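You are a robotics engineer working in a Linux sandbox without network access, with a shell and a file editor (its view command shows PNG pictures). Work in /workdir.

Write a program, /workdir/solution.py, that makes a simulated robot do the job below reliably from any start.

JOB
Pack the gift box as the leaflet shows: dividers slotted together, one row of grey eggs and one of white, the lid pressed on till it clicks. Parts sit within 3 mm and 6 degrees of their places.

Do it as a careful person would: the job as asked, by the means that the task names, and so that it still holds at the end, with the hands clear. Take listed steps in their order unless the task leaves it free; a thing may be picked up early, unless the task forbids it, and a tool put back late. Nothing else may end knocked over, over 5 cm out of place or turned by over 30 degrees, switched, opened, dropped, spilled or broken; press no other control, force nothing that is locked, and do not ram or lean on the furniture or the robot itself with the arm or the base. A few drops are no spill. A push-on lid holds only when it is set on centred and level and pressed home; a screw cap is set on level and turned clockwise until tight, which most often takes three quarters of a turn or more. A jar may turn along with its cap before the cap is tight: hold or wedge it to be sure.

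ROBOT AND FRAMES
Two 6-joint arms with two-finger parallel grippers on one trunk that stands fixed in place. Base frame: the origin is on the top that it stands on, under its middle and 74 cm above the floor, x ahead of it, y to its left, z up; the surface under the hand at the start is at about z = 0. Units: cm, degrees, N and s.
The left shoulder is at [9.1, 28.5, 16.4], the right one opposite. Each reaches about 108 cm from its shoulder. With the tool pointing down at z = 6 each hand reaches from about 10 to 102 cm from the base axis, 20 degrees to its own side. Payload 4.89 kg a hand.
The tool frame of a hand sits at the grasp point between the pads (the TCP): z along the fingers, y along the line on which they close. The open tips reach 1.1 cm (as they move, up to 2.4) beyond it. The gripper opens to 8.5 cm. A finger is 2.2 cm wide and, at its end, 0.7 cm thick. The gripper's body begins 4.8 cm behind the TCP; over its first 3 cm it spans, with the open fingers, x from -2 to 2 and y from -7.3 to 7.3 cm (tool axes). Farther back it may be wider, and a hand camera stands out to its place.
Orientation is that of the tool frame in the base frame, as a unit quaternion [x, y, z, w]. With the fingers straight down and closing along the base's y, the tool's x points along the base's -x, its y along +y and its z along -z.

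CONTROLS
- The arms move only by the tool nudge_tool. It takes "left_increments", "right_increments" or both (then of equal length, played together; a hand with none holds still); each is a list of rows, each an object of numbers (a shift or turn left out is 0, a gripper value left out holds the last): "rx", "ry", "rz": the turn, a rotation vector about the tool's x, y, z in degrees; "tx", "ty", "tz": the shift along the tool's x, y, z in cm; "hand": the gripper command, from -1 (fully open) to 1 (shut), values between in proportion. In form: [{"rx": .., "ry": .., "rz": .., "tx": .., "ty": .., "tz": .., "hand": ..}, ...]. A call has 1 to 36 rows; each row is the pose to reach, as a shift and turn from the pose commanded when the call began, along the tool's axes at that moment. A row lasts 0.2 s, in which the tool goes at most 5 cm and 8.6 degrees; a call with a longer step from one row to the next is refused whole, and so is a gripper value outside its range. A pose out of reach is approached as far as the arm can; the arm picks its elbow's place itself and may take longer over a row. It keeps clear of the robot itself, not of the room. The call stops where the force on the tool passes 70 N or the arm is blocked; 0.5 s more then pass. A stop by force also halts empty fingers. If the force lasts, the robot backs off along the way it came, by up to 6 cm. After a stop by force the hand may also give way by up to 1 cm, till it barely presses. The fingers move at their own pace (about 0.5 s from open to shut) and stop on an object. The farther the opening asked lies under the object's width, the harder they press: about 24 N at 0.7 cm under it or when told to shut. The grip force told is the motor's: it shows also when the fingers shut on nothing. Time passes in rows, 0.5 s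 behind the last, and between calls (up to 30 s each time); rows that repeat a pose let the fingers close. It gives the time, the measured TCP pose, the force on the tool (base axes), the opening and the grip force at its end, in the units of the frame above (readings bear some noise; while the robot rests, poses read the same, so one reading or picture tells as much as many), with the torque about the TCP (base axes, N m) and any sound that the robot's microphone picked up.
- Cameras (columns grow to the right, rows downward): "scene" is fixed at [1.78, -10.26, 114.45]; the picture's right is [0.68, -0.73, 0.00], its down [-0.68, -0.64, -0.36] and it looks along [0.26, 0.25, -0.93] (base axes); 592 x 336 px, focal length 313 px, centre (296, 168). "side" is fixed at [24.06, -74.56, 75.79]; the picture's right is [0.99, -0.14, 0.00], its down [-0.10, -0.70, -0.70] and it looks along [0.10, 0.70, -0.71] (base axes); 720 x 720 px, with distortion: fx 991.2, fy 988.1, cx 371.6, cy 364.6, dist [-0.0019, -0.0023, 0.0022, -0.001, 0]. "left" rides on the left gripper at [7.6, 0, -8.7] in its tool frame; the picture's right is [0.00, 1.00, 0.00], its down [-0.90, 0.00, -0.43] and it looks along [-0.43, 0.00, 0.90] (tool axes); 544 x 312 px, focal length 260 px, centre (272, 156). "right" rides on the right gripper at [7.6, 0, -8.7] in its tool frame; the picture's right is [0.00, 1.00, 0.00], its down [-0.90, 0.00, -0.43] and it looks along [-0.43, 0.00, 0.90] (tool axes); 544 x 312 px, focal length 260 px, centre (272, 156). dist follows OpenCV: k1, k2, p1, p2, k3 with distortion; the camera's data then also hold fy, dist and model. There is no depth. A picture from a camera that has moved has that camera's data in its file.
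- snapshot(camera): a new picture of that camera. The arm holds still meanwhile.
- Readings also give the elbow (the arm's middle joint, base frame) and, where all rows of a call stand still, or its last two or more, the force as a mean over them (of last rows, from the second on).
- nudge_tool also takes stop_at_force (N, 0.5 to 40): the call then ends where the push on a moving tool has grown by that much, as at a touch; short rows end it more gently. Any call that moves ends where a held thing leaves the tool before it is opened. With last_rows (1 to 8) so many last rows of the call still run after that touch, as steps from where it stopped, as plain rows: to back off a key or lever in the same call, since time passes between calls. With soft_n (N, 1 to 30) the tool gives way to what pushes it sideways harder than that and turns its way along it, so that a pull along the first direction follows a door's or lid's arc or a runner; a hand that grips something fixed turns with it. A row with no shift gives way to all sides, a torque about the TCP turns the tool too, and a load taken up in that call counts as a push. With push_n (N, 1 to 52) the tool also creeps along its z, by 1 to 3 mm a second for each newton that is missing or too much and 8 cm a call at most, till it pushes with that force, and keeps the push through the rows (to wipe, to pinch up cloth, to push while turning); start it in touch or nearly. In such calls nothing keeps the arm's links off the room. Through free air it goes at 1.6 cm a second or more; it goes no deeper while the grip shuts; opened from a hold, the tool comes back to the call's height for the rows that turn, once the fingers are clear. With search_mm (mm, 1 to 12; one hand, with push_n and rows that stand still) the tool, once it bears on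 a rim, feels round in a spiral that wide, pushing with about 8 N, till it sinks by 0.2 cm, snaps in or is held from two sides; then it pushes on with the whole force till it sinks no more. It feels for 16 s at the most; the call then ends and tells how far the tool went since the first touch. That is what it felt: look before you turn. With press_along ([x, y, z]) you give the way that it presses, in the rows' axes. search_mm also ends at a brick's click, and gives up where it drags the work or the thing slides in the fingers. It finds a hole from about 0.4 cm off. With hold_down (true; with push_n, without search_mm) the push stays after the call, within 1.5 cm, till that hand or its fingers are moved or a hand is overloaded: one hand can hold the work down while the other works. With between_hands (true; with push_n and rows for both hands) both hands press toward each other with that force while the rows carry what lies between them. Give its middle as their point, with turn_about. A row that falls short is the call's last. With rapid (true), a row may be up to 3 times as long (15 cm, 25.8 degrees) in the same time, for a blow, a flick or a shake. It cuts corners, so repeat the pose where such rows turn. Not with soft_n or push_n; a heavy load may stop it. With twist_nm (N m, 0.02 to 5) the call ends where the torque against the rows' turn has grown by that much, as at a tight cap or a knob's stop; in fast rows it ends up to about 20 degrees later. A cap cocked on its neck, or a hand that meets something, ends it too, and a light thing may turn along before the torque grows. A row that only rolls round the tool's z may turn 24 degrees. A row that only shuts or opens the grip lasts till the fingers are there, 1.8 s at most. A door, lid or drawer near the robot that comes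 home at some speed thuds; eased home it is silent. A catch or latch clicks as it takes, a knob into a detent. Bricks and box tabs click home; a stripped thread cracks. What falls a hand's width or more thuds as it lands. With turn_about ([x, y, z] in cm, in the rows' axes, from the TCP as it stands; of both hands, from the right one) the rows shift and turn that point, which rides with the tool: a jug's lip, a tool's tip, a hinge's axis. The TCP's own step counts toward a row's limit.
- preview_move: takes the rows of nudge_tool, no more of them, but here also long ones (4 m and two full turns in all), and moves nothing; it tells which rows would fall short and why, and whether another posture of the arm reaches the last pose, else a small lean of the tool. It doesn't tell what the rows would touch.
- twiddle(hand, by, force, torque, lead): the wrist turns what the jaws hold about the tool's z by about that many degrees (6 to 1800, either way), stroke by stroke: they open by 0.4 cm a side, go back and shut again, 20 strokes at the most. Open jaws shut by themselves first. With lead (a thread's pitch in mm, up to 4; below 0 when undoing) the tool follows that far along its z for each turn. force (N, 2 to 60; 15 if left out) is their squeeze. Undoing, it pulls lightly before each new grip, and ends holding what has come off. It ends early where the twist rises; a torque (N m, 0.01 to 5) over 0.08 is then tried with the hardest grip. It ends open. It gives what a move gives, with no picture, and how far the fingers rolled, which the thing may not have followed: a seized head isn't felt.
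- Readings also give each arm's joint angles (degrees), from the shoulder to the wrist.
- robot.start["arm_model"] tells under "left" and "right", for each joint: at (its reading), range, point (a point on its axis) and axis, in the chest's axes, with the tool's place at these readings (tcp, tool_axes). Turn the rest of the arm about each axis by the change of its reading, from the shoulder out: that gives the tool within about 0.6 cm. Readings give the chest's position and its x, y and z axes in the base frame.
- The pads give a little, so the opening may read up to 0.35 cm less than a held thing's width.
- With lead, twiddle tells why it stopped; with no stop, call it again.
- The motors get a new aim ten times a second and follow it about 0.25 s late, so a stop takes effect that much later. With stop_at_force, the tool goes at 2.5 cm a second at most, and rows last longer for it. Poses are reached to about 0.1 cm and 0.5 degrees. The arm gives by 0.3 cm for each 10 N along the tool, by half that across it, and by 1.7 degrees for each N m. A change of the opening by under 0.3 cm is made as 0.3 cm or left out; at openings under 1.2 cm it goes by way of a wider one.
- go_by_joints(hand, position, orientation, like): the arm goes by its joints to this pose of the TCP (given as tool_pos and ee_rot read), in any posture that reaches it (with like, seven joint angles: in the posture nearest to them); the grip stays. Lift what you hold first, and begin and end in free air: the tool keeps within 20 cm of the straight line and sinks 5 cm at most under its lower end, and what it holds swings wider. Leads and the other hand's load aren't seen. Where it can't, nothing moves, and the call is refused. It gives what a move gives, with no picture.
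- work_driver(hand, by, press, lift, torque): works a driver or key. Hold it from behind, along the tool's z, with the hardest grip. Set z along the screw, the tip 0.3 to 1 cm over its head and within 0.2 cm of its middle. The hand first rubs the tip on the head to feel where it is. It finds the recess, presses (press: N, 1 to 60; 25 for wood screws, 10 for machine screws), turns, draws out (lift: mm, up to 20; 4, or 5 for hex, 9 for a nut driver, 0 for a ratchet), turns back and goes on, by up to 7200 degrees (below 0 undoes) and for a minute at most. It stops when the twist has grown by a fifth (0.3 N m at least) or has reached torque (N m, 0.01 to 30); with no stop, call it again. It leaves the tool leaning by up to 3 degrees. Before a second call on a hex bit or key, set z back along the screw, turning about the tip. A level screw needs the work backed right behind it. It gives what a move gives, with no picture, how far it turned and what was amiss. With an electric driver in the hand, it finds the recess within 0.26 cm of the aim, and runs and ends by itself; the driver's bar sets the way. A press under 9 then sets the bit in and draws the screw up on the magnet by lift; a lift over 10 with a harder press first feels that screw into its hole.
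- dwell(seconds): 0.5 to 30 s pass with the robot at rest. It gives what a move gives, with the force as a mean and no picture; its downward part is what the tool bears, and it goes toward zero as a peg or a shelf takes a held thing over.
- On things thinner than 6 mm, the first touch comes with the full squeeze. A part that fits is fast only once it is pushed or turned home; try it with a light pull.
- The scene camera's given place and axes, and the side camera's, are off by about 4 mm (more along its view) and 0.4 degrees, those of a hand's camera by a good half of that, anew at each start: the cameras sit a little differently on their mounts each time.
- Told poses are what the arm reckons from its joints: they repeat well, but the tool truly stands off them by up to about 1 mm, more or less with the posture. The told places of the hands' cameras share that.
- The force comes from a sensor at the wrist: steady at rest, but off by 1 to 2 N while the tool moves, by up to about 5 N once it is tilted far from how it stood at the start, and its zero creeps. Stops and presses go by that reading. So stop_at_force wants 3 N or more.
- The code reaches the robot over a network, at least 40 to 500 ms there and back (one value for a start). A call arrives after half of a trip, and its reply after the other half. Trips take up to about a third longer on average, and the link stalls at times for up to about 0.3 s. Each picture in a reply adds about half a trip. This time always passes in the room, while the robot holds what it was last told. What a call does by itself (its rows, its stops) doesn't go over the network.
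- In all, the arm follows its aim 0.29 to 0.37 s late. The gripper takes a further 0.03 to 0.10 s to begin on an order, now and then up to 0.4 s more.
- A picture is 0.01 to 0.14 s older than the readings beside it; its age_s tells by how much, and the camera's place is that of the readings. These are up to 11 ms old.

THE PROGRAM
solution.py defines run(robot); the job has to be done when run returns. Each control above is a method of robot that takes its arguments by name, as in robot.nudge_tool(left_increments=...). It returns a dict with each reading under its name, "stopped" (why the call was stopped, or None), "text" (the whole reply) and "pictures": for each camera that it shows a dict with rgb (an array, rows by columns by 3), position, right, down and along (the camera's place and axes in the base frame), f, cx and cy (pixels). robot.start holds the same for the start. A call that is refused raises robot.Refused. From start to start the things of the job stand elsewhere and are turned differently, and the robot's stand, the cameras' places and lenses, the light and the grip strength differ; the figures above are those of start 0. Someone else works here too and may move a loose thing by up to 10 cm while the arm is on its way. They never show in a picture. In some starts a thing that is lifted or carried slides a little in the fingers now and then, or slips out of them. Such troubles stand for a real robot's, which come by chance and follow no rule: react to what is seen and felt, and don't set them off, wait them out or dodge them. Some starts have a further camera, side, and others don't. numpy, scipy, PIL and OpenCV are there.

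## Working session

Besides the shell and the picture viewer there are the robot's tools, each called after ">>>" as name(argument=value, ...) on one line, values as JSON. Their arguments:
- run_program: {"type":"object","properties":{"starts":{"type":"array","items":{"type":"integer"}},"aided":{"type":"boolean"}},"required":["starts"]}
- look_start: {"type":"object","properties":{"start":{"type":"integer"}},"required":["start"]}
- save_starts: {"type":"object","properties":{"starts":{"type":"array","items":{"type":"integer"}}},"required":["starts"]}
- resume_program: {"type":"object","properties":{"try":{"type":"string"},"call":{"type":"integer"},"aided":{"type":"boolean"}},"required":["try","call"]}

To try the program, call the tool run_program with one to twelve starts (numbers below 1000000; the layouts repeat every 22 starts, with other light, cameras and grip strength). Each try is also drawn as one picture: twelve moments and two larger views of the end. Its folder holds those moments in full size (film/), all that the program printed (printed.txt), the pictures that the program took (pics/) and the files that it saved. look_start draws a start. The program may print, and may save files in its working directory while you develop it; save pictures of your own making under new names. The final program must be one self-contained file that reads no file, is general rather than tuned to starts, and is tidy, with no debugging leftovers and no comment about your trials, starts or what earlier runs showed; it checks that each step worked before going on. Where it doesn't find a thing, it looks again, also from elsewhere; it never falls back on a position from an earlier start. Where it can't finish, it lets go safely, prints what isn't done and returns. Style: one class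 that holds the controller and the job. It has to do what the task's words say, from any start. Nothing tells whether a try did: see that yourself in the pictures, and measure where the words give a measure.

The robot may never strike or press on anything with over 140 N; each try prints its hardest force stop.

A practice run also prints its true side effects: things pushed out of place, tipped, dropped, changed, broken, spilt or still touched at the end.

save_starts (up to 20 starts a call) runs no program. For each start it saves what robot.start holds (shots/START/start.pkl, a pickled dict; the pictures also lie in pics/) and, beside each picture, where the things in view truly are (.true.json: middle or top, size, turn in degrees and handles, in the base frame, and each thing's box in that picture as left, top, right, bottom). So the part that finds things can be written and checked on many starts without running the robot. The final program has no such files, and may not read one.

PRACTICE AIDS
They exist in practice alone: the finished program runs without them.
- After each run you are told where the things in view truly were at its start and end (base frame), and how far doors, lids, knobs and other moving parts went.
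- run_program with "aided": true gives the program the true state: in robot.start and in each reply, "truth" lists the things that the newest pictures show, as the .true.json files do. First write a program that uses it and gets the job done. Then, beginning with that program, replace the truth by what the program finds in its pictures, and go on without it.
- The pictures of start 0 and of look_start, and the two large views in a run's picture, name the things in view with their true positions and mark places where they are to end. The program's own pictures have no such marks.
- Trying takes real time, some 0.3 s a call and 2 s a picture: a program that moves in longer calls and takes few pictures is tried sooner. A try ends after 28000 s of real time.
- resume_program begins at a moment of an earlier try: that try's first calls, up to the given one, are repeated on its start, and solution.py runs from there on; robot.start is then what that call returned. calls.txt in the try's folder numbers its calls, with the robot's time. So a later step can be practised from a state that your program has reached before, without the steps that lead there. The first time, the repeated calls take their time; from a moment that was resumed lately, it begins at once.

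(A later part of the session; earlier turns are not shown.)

```bash
cd /workdir; cat src/p2.py
```

```text
    # ------------------------------------------------------------------ seeing

    def look(self, hand):
        """A picture from a hand's camera, balanced so that the work top is grey."""
        shot = self.robot.snapshot(camera=hand)['pictures'][hand]
        rgb = shot['rgb'].astype(np.float32)
        picture = SimpleNamespace(hand=hand, pose=self.pose(hand), f=shot['f'],
                                  centre=np.array([shot['cx'], shot['cy']]) - 0.5)
        rows, columns = np.indices(rgb.shape[:2])
        flat = (np.dstack([columns, rows]) - picture.centre) / picture.f
        picture.rays = unit(np.dstack([flat, np.ones(rows.shape)])).astype(np.float32)
        picture.seen = ~self.robot_mask(picture)
        colours = cv2.blur(rgb, (5, 5))[picture.seen][::7]
        colours = colours[(colours.min(1) > 50) & (colours.max(1) < 245)]
        tints = np.log(colours / colours[:, 1:2])
        for radius in (0.2, 0.12, 0.08, 0.05)[0 if picture.pose[2] > 30 else 2:]:
            near = np.linalg.norm(tints - self.tint[hand], axis=1) < radius
            if near.sum() > 2000:
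                self.tint[hand] = np.median(tints[near], axis=0)
        picture.rgb = (rgb / np.exp(self.tint[hand])).astype(np.float32)
        return picture

    def camera(self, picture):
        return matrix(picture.pose) @ self.mount[picture.hand]

    def project(self, picture, points):
        """Pixels and depths of points given in the base frame."""
        local = carry(np.linalg.inv(self.camera(picture)), points)
        depth = np.maximum(local[..., 2], 0.5)
        return local[..., :2] / depth[..., None] * picture.f + picture.centre, depth

    def on_level(self, picture, height):
        """For each pixel, the point where its ray comes down to a height."""
        camera = self.camera(picture)
        rays = picture.rays @ camera[:3, :3].T
        return camera[:3, 3] + rays * (camera[2, 3] - height) / np.maximum(-rays[..., 2:], 0.01)

    def share(self, picture, points, mask):
        """The share of some points that a picture shows within a mask."""
        pixels = self.project(picture, points)[0].astype(np.float32)
        return cv2.remap(mask.astype(np.uint8), pixels[None], None, cv2.INTER_NEAREST).mean()

    def cover(self, picture, points):
        """The pixels within the outline of some points."""
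        mask = np.zeros(picture.rays.shape[:2], np.uint8)
        cv2.fillConvexPoly(mask, cv2.convexHull(self.project(picture, points)[0].round().astype(np.int32)), 1)
        return mask > 0

    def robot_mask(self, picture):
        """The pixels in which the robot hides the work top."""
        hand, other = picture.hand, OTHER[picture.hand]
        post = np.r_[np.linspace((-11, 0, 8.6), (6, 0, 8.6), 6), np.linspace((0, 0, 3), (-16, 0, 74), 20)]
        centres = np.r_[self.arm(hand, picture.pose)[0][0, :WRIST - 4], post,
                        self.arm(other, self.pose(other), self.opening(other))[0][0]]
        radii = np.r_[RADII[:WRIST - 4], [3.5] * len(post), RADII] * 1.1
        centres = carry(np.linalg.inv(self.camera(picture)), centres)
        limit = np.sqrt(np.maximum((centres ** 2).sum(1) - radii ** 2, 1))
        coarse = (picture.rays[1::2, 1::2] @ (centres.T / limit).astype(np.float32)).max(-1) > 1
        mask = cv2.resize(coarse.astype(np.uint8), picture.rays.shape[1::-1]) > 0
        half, tip = self.opening(hand) / 2, tip_length(self.opening(hand))
        pad = [(half - 0.1, -tip - 0.15), (half + 1.0, -tip - 0.15), (half + 1.7, 2.5 - tip), (half - 0.1, 4.5 - tip)]
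        link = [(half - 0.2, 3.8 - tip), (half + 2.3, 3.7 - tip), (half / 2 + 4.2, 5.3), (0.8, 6.0)]
        for side in (-1, 1):
            for outline, depth in ((pad, 1.2), (link, 1.5)):
                corners = [(x, side * y, z) for x in (-depth, depth) for y, z in outline]
                mask |= self.cover(picture, carry(matrix(picture.pose), np.array(corners)))
        return mask

    @staticmethod
    def hues(rgb):
        """Redness and yellowness: the logarithms of red over green and of green over blue."""
        logs = np.log(np.maximum(rgb, 0) + 6)
        return logs[..., 0] - logs[..., 1], logs[..., 1] - logs[..., 2]

    def coloured(self, kind, rgb):
        """Whether colours are those of a kind of thing."""
        red, yellow = self.hues(rgb)
        if kind in DIVIDERS:
            return (yellow > 0.13) & (yellow - red > 0.05)
        if kind == 'box':
            return (red > 0.33) & (yellow < 0.03)
        if kind == 'lid':
            return (red > 0.45) | (red + yellow > 0.7)
        if kind == 'grey':
            return (red < -0.11) & (yellow < 0.03)
        return (np.abs(red + 0.03) < 0.07) & (yellow < (-0.07 if kind == 'leaflet' else -0.04))

    @staticmethod
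    def outline(kind, eye):
        """Points on a thing's outline as seen from an eye, with outward normals, in its frame."""
        if kind in EGGS:
            axis = eye / EGG
            first = unit(np.cross(axis, (0.3, 1, 0.1)))
            ring = CIRCLE[:, :1] * first + CIRCLE[:, 1:2] * unit(np.cross(axis, first))
            points = axis / (axis @ axis) + ring * np.sqrt(1 - 1 / (axis @ axis))
            return np.array([points * EGG, unit(points / EGG)])
        samples = []
        for middle, half in np.array(SHAPES[kind]):
            facing = np.sign(eye - middle) * (np.abs(eye - middle) > half)
            for along, first, second in ((0, 1, 2), (1, 2, 0), (2, 0, 1)):
                for signs in ((-1, -1), (-1, 1), (1, -1), (1, 1)):
                    if (facing[first] == signs[0]) != (facing[second] == signs[1]):
                        corner, tangent = np.zeros(3), np.eye(3)[along]
                        corner[[first, second]] = signs
                        reach = max(half[along] - 0.3, 0.05)
                        samples += [(middle + corner * half + t * tangent, tangent, corner)
                                    for t in np.linspace(-reach, reach, int(reach * 6) + 4)]
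        if kind == 'lid':
            samples += [((x, 0, 3.85) + 1.56 * out, (-out[1], out[0], 0), out) for x in (-6.79, 6.79) for out in CIRCLE]
        points, tangents, outward = np.array(samples).transpose(1, 0, 2)
        normals = unit(np.cross(points - eye, tangents))
        normals *= np.sign((normals * outward).sum(1, keepdims=True))
        rays = points + 0.01 * normals - eye + 1e-9
        free = np.ones(len(points), bool)
        for middle, half in np.array(SHAPES[kind]):
            low, high = (middle - half - eye) / rays, (middle + half - eye) / rays
            free &= np.minimum(low, high).max(1) > np.maximum(low, high).min(1)
        return np.array([points[free], normals[free]])

    @staticmethod
    def exposed(kind, frames, points):
        """Which points of a thing are sure to show: a standing divider may have its foot in a slot."""
        standing = (np.abs(frames[..., 2, 2:3]) > UPRIGHT) & (kind in DIVIDERS)
        return ~standing | (carry(frames, points)[..., 2] > np.minimum(frames[..., 2, 3:] - 0.7, SUNK))

    def edges(self, picture, kind, pixels, directions, span):
        """Looks for a thing's edge up to span pixels to either side of where it is expected.
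        Gives the offsets, how clear each edge is, and which places were in view."""
        steps = np.arange(-span - 2.5, span + 2.6, 0.5)
        grid = (pixels[:, None] + directions[:, None] * steps[:, None]).astype(np.float32)
        sideways = np.float32(directions[:, None, ::-1] * (1, -1))
        profile = sum(cv2.remap(picture.rgb, grid + k * sideways, None, cv2.INTER_CUBIC) for k in (-1, 0, 1)) / 3
        seen = cv2.remap(picture.seen.astype(np.uint8), grid, None, cv2.INTER_NEAREST) > 0
        change, (red, yellow) = profile[:, 3:-7] - profile[:, 7:-3], self.hues(profile)
        if kind in EGGS:
            strength = np.linalg.norm(2 * change - change.mean(2, keepdims=True), axis=2)
            strength = np.where(red[:, 9:-1] > 0.15, change @ (-0.4, 1.4, 1.4), strength)
            strength *= 80 / (profile.mean((1, 2))[:, None] + 30) * np.where(red[:, :-10] < 0.1, 1, 0.2)
        elif kind in DIVIDERS:
            strength = change @ (-0.3, 1.3, -1) * ((yellow > 0.09) & (yellow - red > -0.15))[:, 2:-8]
            strength *= ~self.coloured(kind, profile[:, 10:])
        else:
            strength = change @ (0.6, -0.6, 0) * (red[:, :-10] > 0.2)
            strength *= red[:, 10:] < np.maximum(0.45 * red[:, :-10], 0.15)
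        before, peak, after = strength[:, :-2], strength[:, 1:-1], strength[:, 2:]
        merit = peak * ((peak >= before) & (peak > after) & (peak > 3) & seen[:, 1:-11] & seen[:, 11:-1])
        offsets = steps[6:-6] + 0.25 * (before - after) / np.minimum(before - 2 * peak + after, -1e-6)
        best = np.arange(len(peak)), (np.sqrt(merit) * np.exp(-0.5 * (steps[6:-6] / span) ** 2)).argmax(1)
        middle = len(steps) // 2
        return offsets[best].clip(-span, span), np.minimum(merit[best] / 10, 1), seen[:, middle - 5] & seen[:, middle + 5]

    def fit(self, pictures, kind, pose, freedom, reach=0.6, start=np.zeros(6), camera_freedom=0.0):
        """Moves a thing until its outline lies on the edges within reach in some pictures. Freedom
        is how far each figure of its pose may be off, with x along its heading. Gives its pose, the
        share of its outline that was met, and its move in units of the freedom; start is a first
        guess at that move. With camera_freedom the camera's mount is corrected as well."""
        scale = np.r_[freedom[:3], np.radians(freedom[:2:-1]), camera_freedom * np.repeat([1, 0.02], 3)]
        axes, tilt = matrix((*pose[:4], 0, 0)) @ twist(start * scale[:6]), matrix((0, 0, 0, 0, *pose[4:]))
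        moved, support = np.r_[start, np.zeros(6)], 0.0
        distance = min(apart(self.camera(picture)[:3, 3], pose) for picture in pictures)
        for span in np.r_[np.geomspace(np.clip(reach * pictures[0].f / distance, 3, 24), 2, 6).round(), 2]:
            found = []
            for picture in pictures:
                to_camera = np.linalg.inv(self.camera(picture)) @ axes
                outline = self.outline(kind, np.linalg.inv(to_camera @ tilt)[:3, 3])
                points, normals = outline[:, self.exposed(kind, axes @ tilt, outline[0])] @ tilt[:3, :3].T
                local, turned = carry(to_camera, points), normals @ to_camera[:3, :3].T
                pixels, depth = self.project(picture, carry(axes, points))
                gain = picture.f / depth / np.linalg.norm(turned[:, :2], axis=1)
                rows = np.c_[normals, np.cross(points, normals), -turned, -np.cross(local, turned)]
                found.append((rows * gain[:, None] * scale, *self.edges(picture, kind, pixels, unit(turned[:, :2]), span)))
            rows, offsets, clarity, in_view = map(np.concatenate, zip(*found))
            step = np.zeros(12)
            for tolerance in (0.5 * span, 0.25 * span, 0.2 * span):
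                weights = clarity / (1 + ((offsets - rows @ step) / tolerance) ** 2) ** 2 / (0.15 * span + 0.3) ** 2
                step = np.linalg.solve(rows.T * weights @ rows + np.eye(12), rows.T * weights @ offsets - moved)
            moved += step
            met = (clarity * in_view) @ (np.abs(offsets - rows @ step) < 0.9)
            support = met / max(in_view.sum(), 0.3 * len(rows) / len(pictures))
            axes = axes @ twist(step[:6] * scale[:6])
            self.mount[pictures[0].hand] = self.mount[pictures[0].hand] @ twist(step[6:] * scale[6:])
        return SimpleNamespace(pose=pose_of(axes @ tilt), support=support, move=moved[:6])

    def best_fit(self, pictures, kind, pose, freedom):
        """As fit, but tries again and again from other starts. Of fits that are about as good,
        the one with the smaller move is taken."""
        def merit(fit):
            return fit.support - 0.02 * np.minimum(fit.move ** 2, 6).sum()

        reach = min(3 * max(freedom[:2]), 1.2)
        best = self.fit(pictures, kind, pose, freedom, reach)
        for k in range(1, 12):
            if merit(best) < 0.95:
                start = 2 * (k * np.sqrt([2, 3, 7, 13, 11, 5]) % 1) - 1 + k % 2 * best.move
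                trial = self.fit(pictures, kind, pose, freedom, reach * (1, 0.4, 0.65)[k % 3], start)
                best = max(best, trial, key=merit)
        return best

    def off_leaflet(self, picture):
        """The pixels in which the work top shows, and neither the robot nor the leaflet."""
        x, y, _ = self.on_level(picture, 2.5).transpose(2, 0, 1)
        mask = picture.seen & (x > AREA[0]) & (x < AREA[1]) & (np.abs(y) < AREA[2])
        if self.leaflet is None:
            return mask
        sheet = matrix(compose(self.leaflet.pose, (0, 0, 0, 0, -54, 0)))
        to_sheet = np.linalg.inv(sheet) @ self.camera(picture)
        rays = picture.rays @ to_sheet[:3, :3].T
        reach = -to_sheet[2, 3] / (rays[..., 2] + 1e-9)
        up, side = (to_sheet[axis, 3] + reach * rays[..., axis] for axis in (0, 1))
        return mask & ~((reach > 0) & (up > 0.5) & (up < 35) & (np.abs(side) < 22))

    def search(self, pictures, kind, masks):
        """The pose at which a thing covers its colour best within masks of some pictures, found by
        breeding random poses, and its misfit in cm."""
        inner, outer = PROBES[kind]
        fields, seeds = [], []
        for picture, mask in zip(pictures, masks):
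            colour = self.coloured(kind, cv2.GaussianBlur(picture.rgb, (0, 0), 0.8)) & picture.seen
            colour = cv2.morphologyEx(colour.astype(np.uint8), cv2.MORPH_OPEN, np.ones((2, 2)))
            field = cv2.distanceTransform(1 - colour, cv2.DIST_L2, 3) - cv2.distanceTransform(colour, cv2.DIST_L2, 3)
            fields.append(np.where(mask, np.minimum(field, 999), np.nan).astype(np.float32))
            seeds.append(self.on_level(picture, inner[:, 2].mean() + RESTING[kind])[(colour > 0) & mask])
        seeds = np.concatenate(seeds)
        if len(seeds) < 30:
            return None, np.inf
        poses = np.c_[self.random.choice(seeds, 4000)[:, :2], np.tile((RESTING[kind], 0, 0, 0), (4000, 1))]
        spread = np.array(UNKNOWN[kind], float)
        for round_ in range(16):
            poses = poses + self.random.normal(size=poses.shape) * spread * (np.arange(len(poses)) >= 60 * (round_ > 0))[:, None]
            frames, cap = matrix(poses), max(3 * 0.75 ** round_, 0.5)
            points, exposed = carry(frames, np.r_[inner, outer]), self.exposed(kind, frames, np.r_[inner, outer])
            misfit = np.maximum(-0.1 - points[:, :len(inner), 2].min(1), 0)
            for picture, field in zip(pictures, fields):
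                pixels, depth = self.project(picture, points)
                away = cv2.remap(field, pixels.astype(np.float32), None, cv2.INTER_NEAREST, borderValue=np.nan)
                away = np.where(exposed, away * depth / picture.f, 0)
                misfit = misfit + np.nan_to_num(away[:, :len(inner)].clip(0, cap), nan=0.4 * cap).mean(1)
                misfit = misfit + np.nan_to_num((-away[:, len(inner):]).clip(0, cap), nan=0.1 * cap).mean(1)
            order = np.argsort(misfit)[:60]
            poses = np.tile(poses[order], (15, 1))
            spread = np.minimum(spread, (3, 3, 1.5, 30, 15, 50)) * 0.8
        return poses[0], misfit[order[0]] / len(pictures)

    def eggs_in(self, picture, kind):
        """Fits of the eggs of a kind that a picture shows whole."""
        camera = self.camera(picture)[:3, 3]
        x, y = np.meshgrid(*[np.arange(c - 1.1 * camera[2], c + 1.1 * camera[2], 0.4) for c in camera[:2]])
        points = np.dstack([x, y, np.full(x.shape, 2.4)])
        pixels = self.project(picture, points)[0].astype(np.float32)
        top = cv2.remap(cv2.GaussianBlur(picture.rgb, (0, 0), 1), pixels, None, cv2.INTER_LINEAR)
        free = cv2.remap(self.off_leaflet(picture).astype(np.float32), pixels, None, cv2.INTER_NEAREST)
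        radius = np.hypot(*np.mgrid[-11:12, -11:12]) * 0.4

        def mean(values, zone):
            kernel = zone / zone.sum()
            return cv2.filter2D(values * free, -1, kernel) / (cv2.filter2D(free, -1, kernel) + 0.02)

        red, yellow = self.hues(top)
        if kind == 'grey':
            feature = -6 * red.clip(-0.2, 0)
        else:
            feature = np.log(top[..., 2] + 6) - 2 * yellow.clip(-0.15, 0.05)
        contrast = mean(feature, radius < 1.8) - mean(feature, (radius > 3.2) & (radius < 4.4))
        contrast *= (mean(self.coloured(kind, top).astype(np.float32), radius < 1.6) > 0.6) * free
        peaks = np.argwhere((contrast > 0.42) & (contrast == cv2.dilate(contrast, np.ones((9, 9)))))
        peaks = sorted(map(tuple, peaks), key=lambda peak: -contrast[peak])[:8]
        fits = [self.best_fit([picture], kind, np.r_[points[peak], 0, 0, 0], LYING[kind]) for peak in peaks]
        return [fit for fit in fits if fit.support > 0.7
                and self.share(picture, fit.pose[:3] + 2.3 * CIRCLE, picture.seen) > 0.8
                and self.share(picture, fit.pose[:3] + 1.3 * CIRCLE, self.coloured(kind, picture.rgb)) > 0.5]
```

```bash
cd /workdir; cat src/p3.py
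```

```text
    # ----------------------------------------------------------------- finding

    def viewpoints(self, hand, point, distance, yaws, pitches):
        """Poses from which a hand's camera sees a point from a distance, and their costs. The
        first yaw and the first pitch are those wished for. The other hand keeps room to lower a load."""
        turns = np.array([(*point[:3], yaw, pitch, 0) for pitch in pitches for yaw in yaws])
        poses = compose(turns, (7.6 - 0.24 * distance, 0, 0.97 * distance - 8.7, 0, 0, 0))
        state = self.opening(hand), self.load[hand]
        room = self.own_room(hand, poses, *state, FREE_HEIGHT)
        if self.load[OTHER[hand]]:
            for height in (0, -9):
                room[self.shared_room(hand, poses, *state, raised(self.pose(OTHER[hand]), height)) < 1.7] = -9
        cost = np.abs(wrap(turns[:, 3] - yaws[0])) / 60 + np.abs(turns[:, 4] - pitches[0]) / 12
        return poses, np.where(room > -0.5, cost + 4 * np.maximum(1 - room, 0), 30)

    def view(self, hand, *wishes):
        """Takes a picture from the best of the viewpoints; gives none if none can be reached."""
        poses, costs = self.viewpoints(hand, *wishes)
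        for index in np.argsort(costs)[:4]:
            if costs[index] < 30 and self.reach(hand, poses[index]):
                return [self.look(hand)]
        return []

    def look_around(self, point, distance, yaws, pitches, hands=HANDS):
        """Pictures of a point from several sides, by the hand that gets there best."""
        wishes = [(point, distance, yaw + np.array([0, -20, 20, -45, 45]), pitches) for yaw in yaws]
        hand = min(hands, key=lambda hand: sum(self.viewpoints(hand, *wish)[1].min() for wish in wishes)
                   + 2 * (hand != self.active))
        wishes.sort(key=lambda wish: wrap(wish[2][0] - self.arm(hand, (*point[:2], 20, 0, 0, 0))[2][0]))
        pictures = [picture for wish in wishes for picture in self.view(hand, *wish)]
        if not pictures:
            raise RuntimeError('no camera gets to the place')
        return pictures

    def track(self, pictures, thing, freedom):
        """Corrects a thing's pose, if it is seen near there."""
        fit = self.best_fit(pictures, thing.kind, thing.pose, freedom)
        if fit.support >= SUPPORT[thing.kind]:
            thing.pose = facing(fit.pose, thing.pose)
        return fit.support >= SUPPORT[thing.kind]

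    def spot_box(self, pictures):
        """The box, roughly, from its colour in some pictures."""
        pose, _ = self.search(pictures, 'box', [self.off_leaflet(picture) for picture in pictures])
        if pose is None:
            raise RuntimeError('the box is not seen')
        return SimpleNamespace(kind='box', pose=facing(pose, self.box.pose) if self.box else pose)

    def find_box(self, pictures):
        if not self.track(pictures, self.box, LYING['box']):
            box = self.spot_box(pictures)
            if not self.track(pictures, box, LYING['box']):
                raise RuntimeError('the box is not seen clearly')
            self.box = box

    def calibrate(self, hand):
        """Finds how a hand's camera sits on its mount, by looking at the box from all sides."""
        given = self.mount[hand]
        yaws = self.box.pose[3] + np.array([[45, 225], [135, 315]])
        pictures = [picture for distance, sides in zip((24, 32), yaws)
                    for picture in self.look_around(self.box.pose, distance, sides, (12, 0, 25, -15), [hand])]
        for start in (self.box, self.spot_box(pictures)):
            fit = self.fit(pictures, 'box', start.pose, (1, 1, 0, 5, 0, 0), 1.2, camera_freedom=0.4)
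            if fit.support > 0.8:
                self.box.pose = fit.pose
                return
            self.mount[hand] = given
        raise RuntimeError(f'the pictures of the {hand} camera do not agree')

    def inside(self):
        return [SimpleNamespace(kind=kind, pose=compose(self.box.pose, spot)) for kind, spot in self.packed]

    def slot_contrast(self, pictures, kind, pose):
        """How clearly a divider's slots show where a pose puts them."""
        shifts = lattice(np.arange(-0.75, 0.8, 0.05), [0], [0])
        points = carry(matrix(pose), SLOTS[kind] + shifts[:, None])
        total = 0
        for picture in pictures:
            pixels = self.project(picture, points)[0].astype(np.float32)
            colours = cv2.remap(picture.rgb, pixels, None, cv2.INTER_LINEAR)
            seen = cv2.remap(picture.seen.astype(np.uint8), pixels, None, cv2.INTER_NEAREST)
            yellow = colours @ (-0.3, 1.3, -1)
            dips = (np.minimum(yellow[:-20], yellow[20:]) - yellow[10:-10]) * (seen[:-20] & seen[20:])
            total += dips.mean(1).max()
        return total

    def refine(self, pictures, kind, pose, freedom):
        """A fit of a divider or the lid, with a merit that also counts how much of it has its colour."""
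        fit = self.fit(pictures, kind, self.best_fit(pictures, kind, pose, freedom).pose, freedom, 0.4)
        frame, inner = matrix(fit.pose), PROBES[kind][0]
        points = carry(frame, inner[self.exposed(kind, frame, inner)])
        shares = [(self.share(p, points, self.coloured(kind, p.rgb) & p.seen), self.share(p, points, p.seen))
                  for p in pictures]
        coloured, seen = np.sum(shares, 0)
        fit.merit = fit.support + coloured / max(seen, 0.3)
        return fit

    def locate(self, pictures, kind, masks):
        """The best fit of a divider or the lid within masks of some pictures, or None."""
        fits = []
        for _ in range(3):
            pose = self.search(pictures, kind, masks)[0]
            for roll in () if pose is None else (0, 45, 90, 135) if kind in DIVIDERS else (0, -15, 15):
                fits.append(self.refine(pictures, kind, compose(pose, (0, 0, 0, 0, 0, roll)), FALLEN))
                if fits[-1].merit > 1.7:
                    return fits[-1]
        return max(fits, key=lambda fit: fit.merit, default=None)

    def settled(self, pictures, kind, fit):
        """The pose of a divider or lid put the right way up, and level if that fits as well."""
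        level = np.r_[fit.pose[:4], 0, 90 * np.round(fit.pose[5] / 90)]
        plain = self.refine(pictures, kind, level, (0.4, 0.6, 0.4, 3, 0, 0))
        pose = plain.pose if plain.merit > fit.merit - 0.08 else fit.pose
        if kind == 'lid':
            return pose
        ways = pose, compose(pose, (0, 0, 0, 0, 0, 180))
        if abs(matrix(pose)[2, 2]) > 0.9:
            return max(ways, key=lambda way: matrix(way)[2, 2])
        return max(ways, key=lambda way: self.slot_contrast(pictures, kind, way))

    def poses_of(self, pictures, kind):
        """The poses at which some pictures show things of a kind that are not packed."""
        if kind in EGGS:
            fits = [fit for picture in pictures for fit in self.eggs_in(picture, kind)]
            return [fit.pose for fit in sorted(fits, key=lambda fit: -fit.support)]
        rivals = {'lid': ['box'], 'long': [], 'short': ['long']}[kind]
        known = self.inside() + [t for t in (self.box, *self.things) if t.kind in rivals]
        poses = []
        for _ in range(sum(k == kind and (k, spot) not in self.packed for k, spot in SPOTS)):
            masks = [self.off_leaflet(picture) for picture in pictures]
            for picture, mask in zip(pictures, masks):
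                for middle, (length, width, height), _ in self.blocks(known):
                    corners = lattice(*np.outer(np.add((length, width, height), 0.3), (-1, 1)))
                    mask &= ~self.cover(picture, carry(matrix(middle), corners))
            fit = self.locate(pictures, kind, masks)
            if fit is None or fit.support < SUPPORT[kind]:
                break
            poses.append(self.settled(pictures, kind, fit))
            known.append(SimpleNamespace(kind=kind, pose=poses[-1]))
        return poses

    def take_stock(self, pictures, point, radius):
        """Finds anew the loose parts within a radius of a point."""
        for kind in dict.fromkeys(kind for kind, spot in SPOTS if (kind, spot) not in self.packed):
            found = [SimpleNamespace(kind=kind, pose=pose) for pose in self.poses_of(pictures, kind)]
            self.things = [t for t in self.things if t.kind != kind or apart(t.pose, point) > radius]
            for thing in found:
                if all(t.kind != kind or apart(t.pose, thing.pose) > 2 for t in self.things + self.inside()):
                    self.things.append(thing)

    def survey(self):
        """Looks over the whole work top, from other places each time."""
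        shift = 6 * min(self.surveys, 1) * CIRCLE[self.surveys * 19 % len(CIRCLE)]
        self.surveys += 1
        pictures = []
        for hand, x, y in VIEWS:
            yaws = self.pose(hand)[3] + np.arange(0, 360, 30)
            pictures += self.view(hand, shift + (x, y, 0), 48, yaws, (12, 0, 25, -15))
        pose, misfit = self.search(pictures, 'leaflet', [picture.seen for picture in pictures])
        if misfit < 0.2:
            self.leaflet = SimpleNamespace(kind='leaflet', pose=pose)
        if self.uncalibrated:
            self.box = self.spot_box(pictures)
        while self.uncalibrated:
            self.calibrate(self.uncalibrated[-1])
            self.uncalibrated.pop()
        self.find_box(pictures)
        self.take_stock(pictures, self.box.pose, np.inf)

    def study(self, point):
        """Looks closely at what lies about a point of the work top."""
        pictures = self.look_around((*point[:2], 2), 32, point[3] + np.array([50, 130, 270]), (-12, 0, 12, 25))
        if apart(point, self.box.pose) < 15:
            self.track(pictures, self.box, LYING['box'])
        self.take_stock(pictures, np.r_[point[:2], 2], 13)
        plates = [t.pose for t in self.things if t.kind in DIVIDERS and abs(t.pose[2] - RESTING[t.kind]) < 0.5]
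        if len(plates) == 3 and max(apart(plate, point) for plate in plates) < 10:
            self.stand = [SimpleNamespace(kind='stand', pose=np.r_[np.mean(plates, 0)[:2], 0, plates[0][3], 0, 0])]

    def find_slope(self, egg):
        """Looks at an egg aslant from two sides, as it can rest with one end up."""
        pictures = self.look_around(egg.pose, 24, egg.pose[3] + np.array([90, 270]), (-25, -12, -36, 0))
        if self.track(pictures, egg, SLOPING):
            egg.pose[4:] = egg.pose[4] * (abs(egg.pose[4]) > 16), 0

    # ---------------------------------------------------------------- choosing

    @staticmethod
    def grips(kind):
        """The ways to hold a thing: the hand's pose on it, the width held, a cost, and whether
        the thing can go into the box when so held."""
        options = []
        for pitch in (0, 12, -12, 24, -24, 36, -36):
            for flip in (0, 180):
                if kind in EGGS:
                    for turn in (0, 20, -20, 40, -40, 65, -65, 90):
                        width = 2 * np.hypot(2.25 * np.cos(np.radians(turn)), 2.75 * np.sin(np.radians(turn)))
                        for depth, cost in ((0.25, 0), (-0.85, 5)):
                            grip = backed((0, 0, 0, flip + turn, pitch, 0), tip_length(width) - depth)
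                            options.append((grip, width, cost + abs(pitch) / 8 + min(abs(turn), 50) / 12, True))
                    continue
                along, height, width = HOLDS[kind]
                for roll in (0, 20, -20, 40, -40, 180) if kind in DIVIDERS else (0,):
                    centre = compose((0, 0, 0, flip, 0, roll), (along, 0, height - 1.7, 0, pitch, 0))
                    options.append((backed(centre, 1.7), width, abs(pitch) / 3 + min(abs(roll), 60) / 4, roll != 180))
                for out, end, roll, depth in product(EDGE_HOLDS.get(kind, ()), (-1, 1), (90, -90, 70, -70, 110, -110), (0.3, 0.8)):
                    centre = compose((end * out, 0, 0, 0, 0, roll), (0, 0, 0, flip, pitch, 0))
                    cost = EDGE_HOLDS[kind][out] - 3 * depth + abs(pitch) / 2 + abs(abs(roll) - 90) / 4
                    options.append((backed(centre, tip_length(2.8) - depth), 2.8, cost, False))
        return [np.array(column) for column in zip(*options)]

    def spare_room(self, hand, poses, opening, load=None):
        """The room that an arm has at each pose when the other one rests where it is best."""
        shared = [self.shared_room(hand, poses, opening, load, rest) for rest in self.rests(OTHER[hand])]
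        return np.minimum(self.own_room(hand, poses, opening, load), np.max(shared, 0))

    def choose(self, things, spot):
        """The best thing, hand and grip for filling a spot of the box."""
        plans = []
        for thing in things:
            neighbours = [TOP, *self.blocks([t for t in (self.box, *self.stand, *self.inside(), *self.things) if t is not thing])]
            options = self.grips(thing.kind)
            from_above = (matrix(thing.pose) @ matrix(options[0]))[:, 2, 2] > 0.7
            grips, widths, costs, direct = (column[from_above] for column in options)
            grasps = compose(thing.pose, grips)
            puts = [compose(compose(self.box.pose, spot), compose(flip, grips)) for flip in (np.zeros(6), HALF_TURN)]
            for hand in HANDS:
                pick = np.minimum(self.spare_room(hand, grasps, 6.5), self.spare_room(hand, backed(grasps, HOVER), 6.5))
                put = np.max([np.minimum(self.spare_room(hand, p, 5), self.spare_room(hand, raised(p, 7), 5))
                              for p in puts], 0)
                room = np.minimum(np.minimum(pick, np.where(direct, put, 9)), 1.5)
                for index in np.flatnonzero(room > -2.5):
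                    grasp = grasps[index]
                    tried = sum(0.5 + 0.5 * (h == hand and np.abs(relative(grasp, pose)[3:]).max() < 10)
                                for h, pose in self.failed if apart(grasp, pose) < 0.7)
                    for play in (2.0, 1.1, 0.6):
                        centres = np.concatenate([self.arm(hand, grasp, widths[index] + p)[0] for p in (0, play)])
                        gap = min(block_gaps(centres[:, JAWS:], RADII[JAWS:], neighbours).min(), 0.4)
                        cost = (costs[index] - 3 * room[index] + 5 * max(-room[index], 0) - 12 * gap + 40 * max(-gap, 0) + 2 / play
                                + 1.2 * (hand != self.active) + 6 * tried)
                        plans.append(SimpleNamespace(cost=cost, thing=thing, hand=hand, grip=grips[index],
                                                     width=widths[index], play=play, direct=direct[index]))
                        if gap == 0.4:
                            break
        if not plans:
            raise RuntimeError(f'no arm reaches the {NAMES[things[0].kind]}')
        return min(plans, key=lambda plan: plan.cost)
```

```bash
cd /workdir; cat src/p4.py
```

```text
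    # ------------------------------------------------------------------ taking

    def follow_thing(self, plan):
        """Looks at the thing to be taken; tells how far the pose for grasping it has moved."""
        thing, before = plan.thing, compose(plan.thing.pose, plan.grip)
        if not self.track([self.look(plan.hand)], thing, LYING[thing.kind]):
            self.things = [t for t in self.things if t is not thing]
            raise RuntimeError(f'the {NAMES[thing.kind]} is no longer where it was seen')
        change = relative(before, compose(thing.pose, plan.grip))
        return max(np.linalg.norm(change[:3]), abs(change[3]) / 15)

    def approach(self, things, spot):
        """Chooses what to take and how, and brings the open hand over it."""
        for _ in range(4):
            plan = self.choose(things, spot)
            self.active, grasp = plan.hand, compose(plan.thing.pose, plan.grip)
            self.failed.append((plan.hand, grasp))
            self.set_grip(plan.hand, plan.width + plan.play)
            self.travel(plan.hand, backed(grasp, HOVER), [grasp])
            if self.follow_thing(plan) < 0.8:
                return plan
            self.failed.pop()
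        raise RuntimeError(f'the {NAMES[things[0].kind]} does not keep its place')

    def grasp(self, plan):
        """Goes down over a thing, makes sure that it is still there, and shuts the hand on it."""
        hand, thing = plan.hand, plan.thing
        self.straight(hand, backed(compose(thing.pose, plan.grip), 4.5), stop_at_force=8)
        if self.follow_thing(plan) > 1.5:
            raise RuntimeError(f'the {NAMES[thing.kind]} was moved')
        grasp = compose(thing.pose, plan.grip)
        self.straight(hand, backed(grasp, 3.5), stop_at_force=8)
        self.straight(hand, grasp, 0.5, stop_at_force=4)
        if apart(self.pose(hand), grasp) > 0.5:
            raise RuntimeError(f'something is in the way beside the {NAMES[thing.kind]}')
        if thing.kind not in DIVIDERS and self.follow_thing(plan) > 0.8:
            raise RuntimeError(f'the {NAMES[thing.kind]} was moved')
        self.set_grip(hand, 0)
        if not 0.55 * plan.width < self.opening(hand) < 1.1 * plan.width + 0.2:
            self.set_grip(hand, plan.width + plan.play)
            raise RuntimeError(f'the {hand} hand did not get hold of the {NAMES[thing.kind]}')
        grip = relative(self.pose(hand), thing.pose) * (1, 0, 1, 1, 1, 1)
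        if thing.kind not in EGGS:
            grip[3::2] = 90 * np.round(grip[3::2] / 90)
        self.load[hand] = SimpleNamespace(kind=thing.kind, grip=grip, width=self.opening(hand), origin=self.pose(hand))
        self.things = [t for t in self.things if t is not thing]
        self.failed.pop()

    def lift(self, hand):
        start = self.pose(hand)
        self.follow(hand, self.path([start, raised(start, 3), raised(backed(start, 5), 3)], 2))

    def held(self, hand):
        load = self.load[hand]
        return SimpleNamespace(kind=load.kind, pose=compose(self.pose(hand), load.grip))

    def meetings(self, giver):
        """Poses of a divider in the air, each with a grip for the other hand, the best first."""
        taker, load = OTHER[giver], self.load[giver]
        plates = np.array([(x, y, 24, yaw, 0, roll) for x in (26, 33, 40) for y in (-12, 0, 12)
                           for yaw in range(0, 360, 30) for roll in (-90, -55, -35, 35, 55, 90)])
        gives, meetings = compose(plates, inverse(load.grip)), []
        along, height, _ = HOLDS[load.kind]
        for flip in (0, 180):
            grip = compose((0, 0, 0, flip, 0, 0), (along, 0, height, 0, 0, 0))
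            takes = compose(plates, grip)
            room = [self.own_room(giver, gives, 4, load, FREE_HEIGHT), self.own_room(giver, backed(gives, HOVER), 4)]
            for poses in (takes, backed(takes, HOVER)):
                between = sphere_gaps(self.arm(taker, poses, 3)[0], RADII, self.arm(giver, gives, 3)[0], RADII)
                room += [self.own_room(taker, poses, 3, None, FREE_HEIGHT), between - 2]
            upright = np.minimum(matrix(gives)[:, 2, 2], matrix(takes)[:, 2, 2])
            merit = np.minimum(room, 2).min(0) + np.minimum(room, 6).mean(0) / 2 + 3 * upright
            meetings += zip(merit, gives, [grip] * len(gives))
        return [(give, grip) for _, give, grip in sorted(meetings, key=lambda meeting: -meeting[0])[:6]]

    def hand_over(self, giver):
        """Passes a divider to the other hand, which takes it by its faces, the right way up."""
        taker, load = OTHER[giver], self.load[giver]
        self.set_grip(taker, 3)
        for give, grip in self.meetings(giver):
            if self.reach(giver, give) and self.reach(taker, backed(compose(self.held(giver).pose, grip), HOVER)):
                break
        else:
            raise RuntimeError('the hands cannot meet')
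        for distance in (5, 0):
            plate = self.held(giver)
            if not self.track([self.look(hand) for hand in HANDS], plate, FALLEN):
                raise RuntimeError(f'the {NAMES[load.kind]} is not seen in the {giver} hand')
            load.grip = relative(self.pose(giver), plate.pose)
            if self.straight(taker, backed(compose(plate.pose, grip), distance), 1, stop_at_force=5):
                raise RuntimeError('the hands touched')
        self.set_grip(taker, 0)
        if not 0.15 < self.opening(taker) < 0.5:
            self.set_grip(taker, 3)
            raise RuntimeError(f'the {taker} hand did not get hold of the {NAMES[load.kind]}')
        self.load[giver] = None
        origin = compose((*load.origin[:2], 1.4, load.origin[3], 0, 0), grip)
        self.load[taker] = SimpleNamespace(kind=load.kind, grip=inverse(grip), width=self.opening(taker), origin=origin)
        self.active = taker
        self.set_grip(giver, load.width + 1.5)
        self.straight(giver, backed(self.pose(giver), HOVER))
        return taker

    # ----------------------------------------------------------------- placing

    def putting(self, hand, spot):
        """The pose of a hand whose load is at a spot of the box."""
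        return compose(compose(self.box.pose, spot), inverse(self.load[hand].grip))

    def measure(self, hand, side_view):
        """Measures how a load sits in its hand and where the box lies under it. A side view from
        the other hand shows the box that a lid covers. For a divider it shows height and slope,
        once it is tied in by the box that both cameras see."""
        held, own = self.held(hand), [self.look(hand)]
        if held.kind == 'lid':
            before, pictures = self.box.pose, own
            if side_view:
                self.find_box(side_view)
                change = relative(before, self.box.pose)
                self.box.pose = compose(before, change * (0.4 if np.linalg.norm(change[:3]) < 0.3 else 1))
        else:
            self.find_box(own)
            tie, pictures = SimpleNamespace(kind='box', pose=self.box.pose), own + side_view
            if side_view and self.track(side_view, tie, TIED):
                side_view[0].pose = compose(self.box.pose, relative(tie.pose, side_view[0].pose))
        if not self.track(pictures, held, HELD[held.kind]) and held.kind not in EGGS:
            raise RuntimeError(f'the {NAMES[held.kind]} is not seen in the {hand} hand')
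        self.load[hand].grip = relative(self.pose(hand), held.pose)

    def align(self, hand, spot):
        """Brings a load to rest just over a spot."""
        kind, other = self.load[hand].kind, OTHER[hand]
        side_view = []
        for _ in range(3):
            goal = self.putting(hand, spot)
            self.travel(hand, raised(goal, 8), [goal])
            if kind not in EGGS:
                place = raised(compose(self.box.pose, spot), 3)
                yaws = place[3] + np.add.outer((90, 270), (0, -20, 20, -40, 40)).ravel()
                side_view = self.view(other, place, 32, yaws, (-30, -20, -40, -8))
            self.measure(hand, side_view)
            if apart(self.putting(hand, spot), goal) < 2:
                break
        for _ in range(3):
            goal = self.putting(hand, spot)
            if self.shared_room(hand, goal, self.opening(hand), self.load[hand], self.pose(other))[0] < 0.5:
                self.travel(hand, self.pose(hand), [goal])
            self.straight(hand, raised(goal, 2.4 if kind == 'lid' else 3.7), stop_at_force=8)
            self.measure(hand, [self.look(other)] if side_view and kind != 'lid' else [])
            if apart(self.putting(hand, spot), goal) < 0.25:
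                break

    def hook_in(self, hand, spot):
        """Leads the end of the long divider that the camera sees between its ribs and up to the
        wall, so that the other end is sure to clear the wall too."""
        end = -np.sign(np.cos(np.radians(self.load[hand].grip[3])))
        corner = np.array([9.25 * end, 0, -1.4, 0, 0, 0])
        for inward, height, slope in ((0.25, 3.5, 5), (0.25, 2.15, 5), (-0.15, 2.15, 5), (-0.15, 2.15, 0)):
            tilted = compose(corner + (-inward * end, 0, height, 0, slope * end, 0), -corner)
            if self.straight(hand, self.putting(hand, compose(spot, tilted)), 0.4, stop_at_force=6):
                return False
        return True

    def lower(self, hand, spot):
        """Lowers a load into a spot; tells whether it went home."""
        kind, goal = self.load[hand].kind, self.putting(hand, spot)
        if kind == 'long':
            if not self.hook_in(hand, spot):
                return False
        else:
            self.straight(hand, np.r_[goal[:2], self.pose(hand)[2], goal[3:]])
        if kind in EGGS:
            tips = (self.arm(hand, goal, self.opening(hand))[0][0, FINGERS:, 2] - RADII[FINGERS:]).min()
            goal = raised(goal, max(RIM - tips, 0))
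            self.straight(hand, goal, 0.5, stop_at_force=5)
            return self.pose(hand)[2] - goal[2] < 0.6
        self.clicked = False
        self.straight(hand, raised(goal, -0.3), 0.3, stop_at_force=6)
        if self.pose(hand)[2] - goal[2] > 0.9:
            return False
        self.rise(hand, -1.8, 0.2, stop_at_force=28 if kind == 'lid' else 12)
        return self.clicked if kind == 'lid' else self.pose(hand)[2] - goal[2] < 0.35

    def let_go(self, hand):
        thing, load, self.load[hand] = self.held(hand), self.load[hand], None
        if load.kind in EGGS:
            thing.pose[2:] = min(thing.pose[2], 2.65), thing.pose[3], 0, 0
        self.things.append(thing)
        self.set_grip(hand, load.width + (0.6 if load.kind in EGGS else 1.3))
        self.rise(hand, 8)

    def place(self, hand, spot):
        """Puts a load into a spot, either way round, and lets go."""
        def comfort(way):
            goal = self.putting(hand, way)
            room = self.spare_room(hand, [goal, raised(goal, 8)], self.opening(hand), self.load[hand]).min()
            return min(room, 1.5) - abs(wrap(goal[3] - self.pose(hand)[3])) / 400

        spot = max(spot, compose(spot, HALF_TURN), key=comfort)
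        for x, y in ((0, 0), (0, 0), (0.1, 0.08), (-0.1, -0.08), (-0.1, 0.08), (0.1, -0.08)):
            self.align(hand, spot)
            if self.lower(hand, compose(spot, (x, y, 0, 0, 0, 0))):
                return self.let_go(hand)
            self.rise(hand, 4, 1)
        raise RuntimeError(f'the {NAMES[self.load[hand].kind]} does not go into its place')

    def set_right(self, hand, pose, spot):
        """Shifts an egg that has been gripped where it lay in its cell to the middle of the cell."""
        self.load[hand].grip = relative(self.pose(hand), np.r_[pose[:2], spot[2], pose[3], 0, 0]) * (1, 0, 1, 1, 1, 1)
        self.rise(hand, 0.3)
        self.lower(hand, facing(spot, relative(self.box.pose, pose)))
        self.let_go(hand)

    # ----------------------------------------------------------------- the job

    def loose(self, kind, spot, distance):
        """The parts of a kind that lie within a distance of a spot and are not yet known to sit well."""
        return [t for t in self.things if t.kind == kind and apart(t.pose, compose(self.box.pose, spot)) < distance]

    def misfit(self, thing, spot):
        """How far a part is off its spot, seen from two sides, as a share of what is allowed."""
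        kind = thing.kind
        if kind in EGGS:
            self.find_slope(thing)
        pitches = (12, 0, 25) if kind in EGGS else (-25, -12, 0, 12)
        pictures = self.look_around(thing.pose, 26, thing.pose[3] + np.array([90, 270]), pitches)
        if kind != 'lid':
            self.find_box(pictures)
        if not self.track(pictures, thing, PLACED[kind]):
            raise RuntimeError(f'the {NAMES[kind]} is not seen where it was put')
        x, y, z, yaw, pitch, _ = relative(compose(self.box.pose, spot), thing.pose)
        if kind == 'lid':
            return abs(z) if self.clicked else np.inf
        if kind in EGGS:
            return max(np.hypot(x, y) / 0.3, z / 0.8, abs(wrap(yaw, 180)) / 6, abs(pitch) / 6)
        return max(abs(x) / 1.0, abs(y) / 0.35, z / 0.5, abs(wrap(yaw, 180)) / 6, abs(pitch) / 3.5)

    def install(self, kind, spot):
        """Fetches a part and puts it into a spot. One that lies wrongly there is taken first."""
        def candidates():
            return self.loose(kind, spot, 4.4 if kind in EGGS else 11) or self.loose(kind, spot, np.inf)

        if not candidates():
            self.survey()
        things = candidates()
        if things and kind in DIVIDERS:
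            first = things[0].pose
            self.study(first)
            things = sorted(candidates(), key=lambda t: apart(t.pose, first))[:1]
        if not things:
            raise RuntimeError(f'no {NAMES[kind]} is seen')
        measured = things[0].pose
        in_cell = kind in EGGS and apart(measured, compose(self.box.pose, spot)) < 0.9 and abs(measured[4]) < 6
        if kind in EGGS and not in_cell:
            things = [self.choose(things, spot).thing]
            self.find_slope(things[0])
        plan = self.approach(things, spot)
        self.grasp(plan)
        if in_cell and apart(measured, plan.thing.pose) < 0.9:
            self.set_right(plan.hand, measured, spot)
        else:
            self.lift(plan.hand)
            self.place(plan.hand if plan.direct else self.hand_over(plan.hand), spot)

    def free_hands(self):
        """Lifts the hands clear, and sets down what one still holds where it was taken."""
        for hand in HANDS:
            if self.pose(hand)[2] < 14:
                self.rise(hand, 16 - self.pose(hand)[2])
        for hand in HANDS:
            if self.load[hand]:
                origin = self.load[hand].origin
                self.travel(hand, raised(origin, 8), [origin])
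                self.straight(hand, origin, 0.5, stop_at_force=4)
                self.let_go(hand)

    def fill(self, kind, spot):
        """Sees to it that a spot holds its part; tells whether it does. A part is set right until
        it sits well within what is allowed; the margin asked for shrinks each time."""
        self.failed, self.caution, troubled, limit = [], 0.0, False, 0.75
        for _ in range(20):
            try:
                if troubled:
                    self.free_hands()
                if self.uncalibrated:
                    self.survey()
                elif troubled:
                    self.study(self.pose(self.active))
                troubled = False
                for thing in self.loose(kind, spot, 1.5):
                    if self.misfit(thing, spot) < limit:
                        self.things = [t for t in self.things if t is not thing]
                        self.packed.add((kind, spot))
                        return True
                    limit = min(limit + 0.1, 1.3)
                self.install(kind, spot)
            except (RuntimeError, self.robot.Refused) as setback:
                print(f'Setback: {setback}.')
                troubled = True
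        return False

    def pack(self):
        """Does the job. Every egg is looked at once more before the lid goes on."""
        for hand in HANDS:
            self.rise(hand, 38 - self.pose(hand)[2], 4)
        for kind, spot in SPOTS[:-1] + SPOTS[3:]:
            if (kind, spot) in self.packed:
                self.packed.remove((kind, spot))
                self.things.append(SimpleNamespace(kind=kind, pose=compose(self.box.pose, spot)))
            if not self.fill(kind, spot):
                print('Not done:', ', '.join(NAMES[k] for k, s in SPOTS if (k, s) not in self.packed))
                break
        for _ in range(3):
            try:
                return self.free_hands()
            except (RuntimeError, self.robot.Refused) as setback:
                print(f'Setback: {setback}.')


def run(robot):
    Packer(robot).pack()
```

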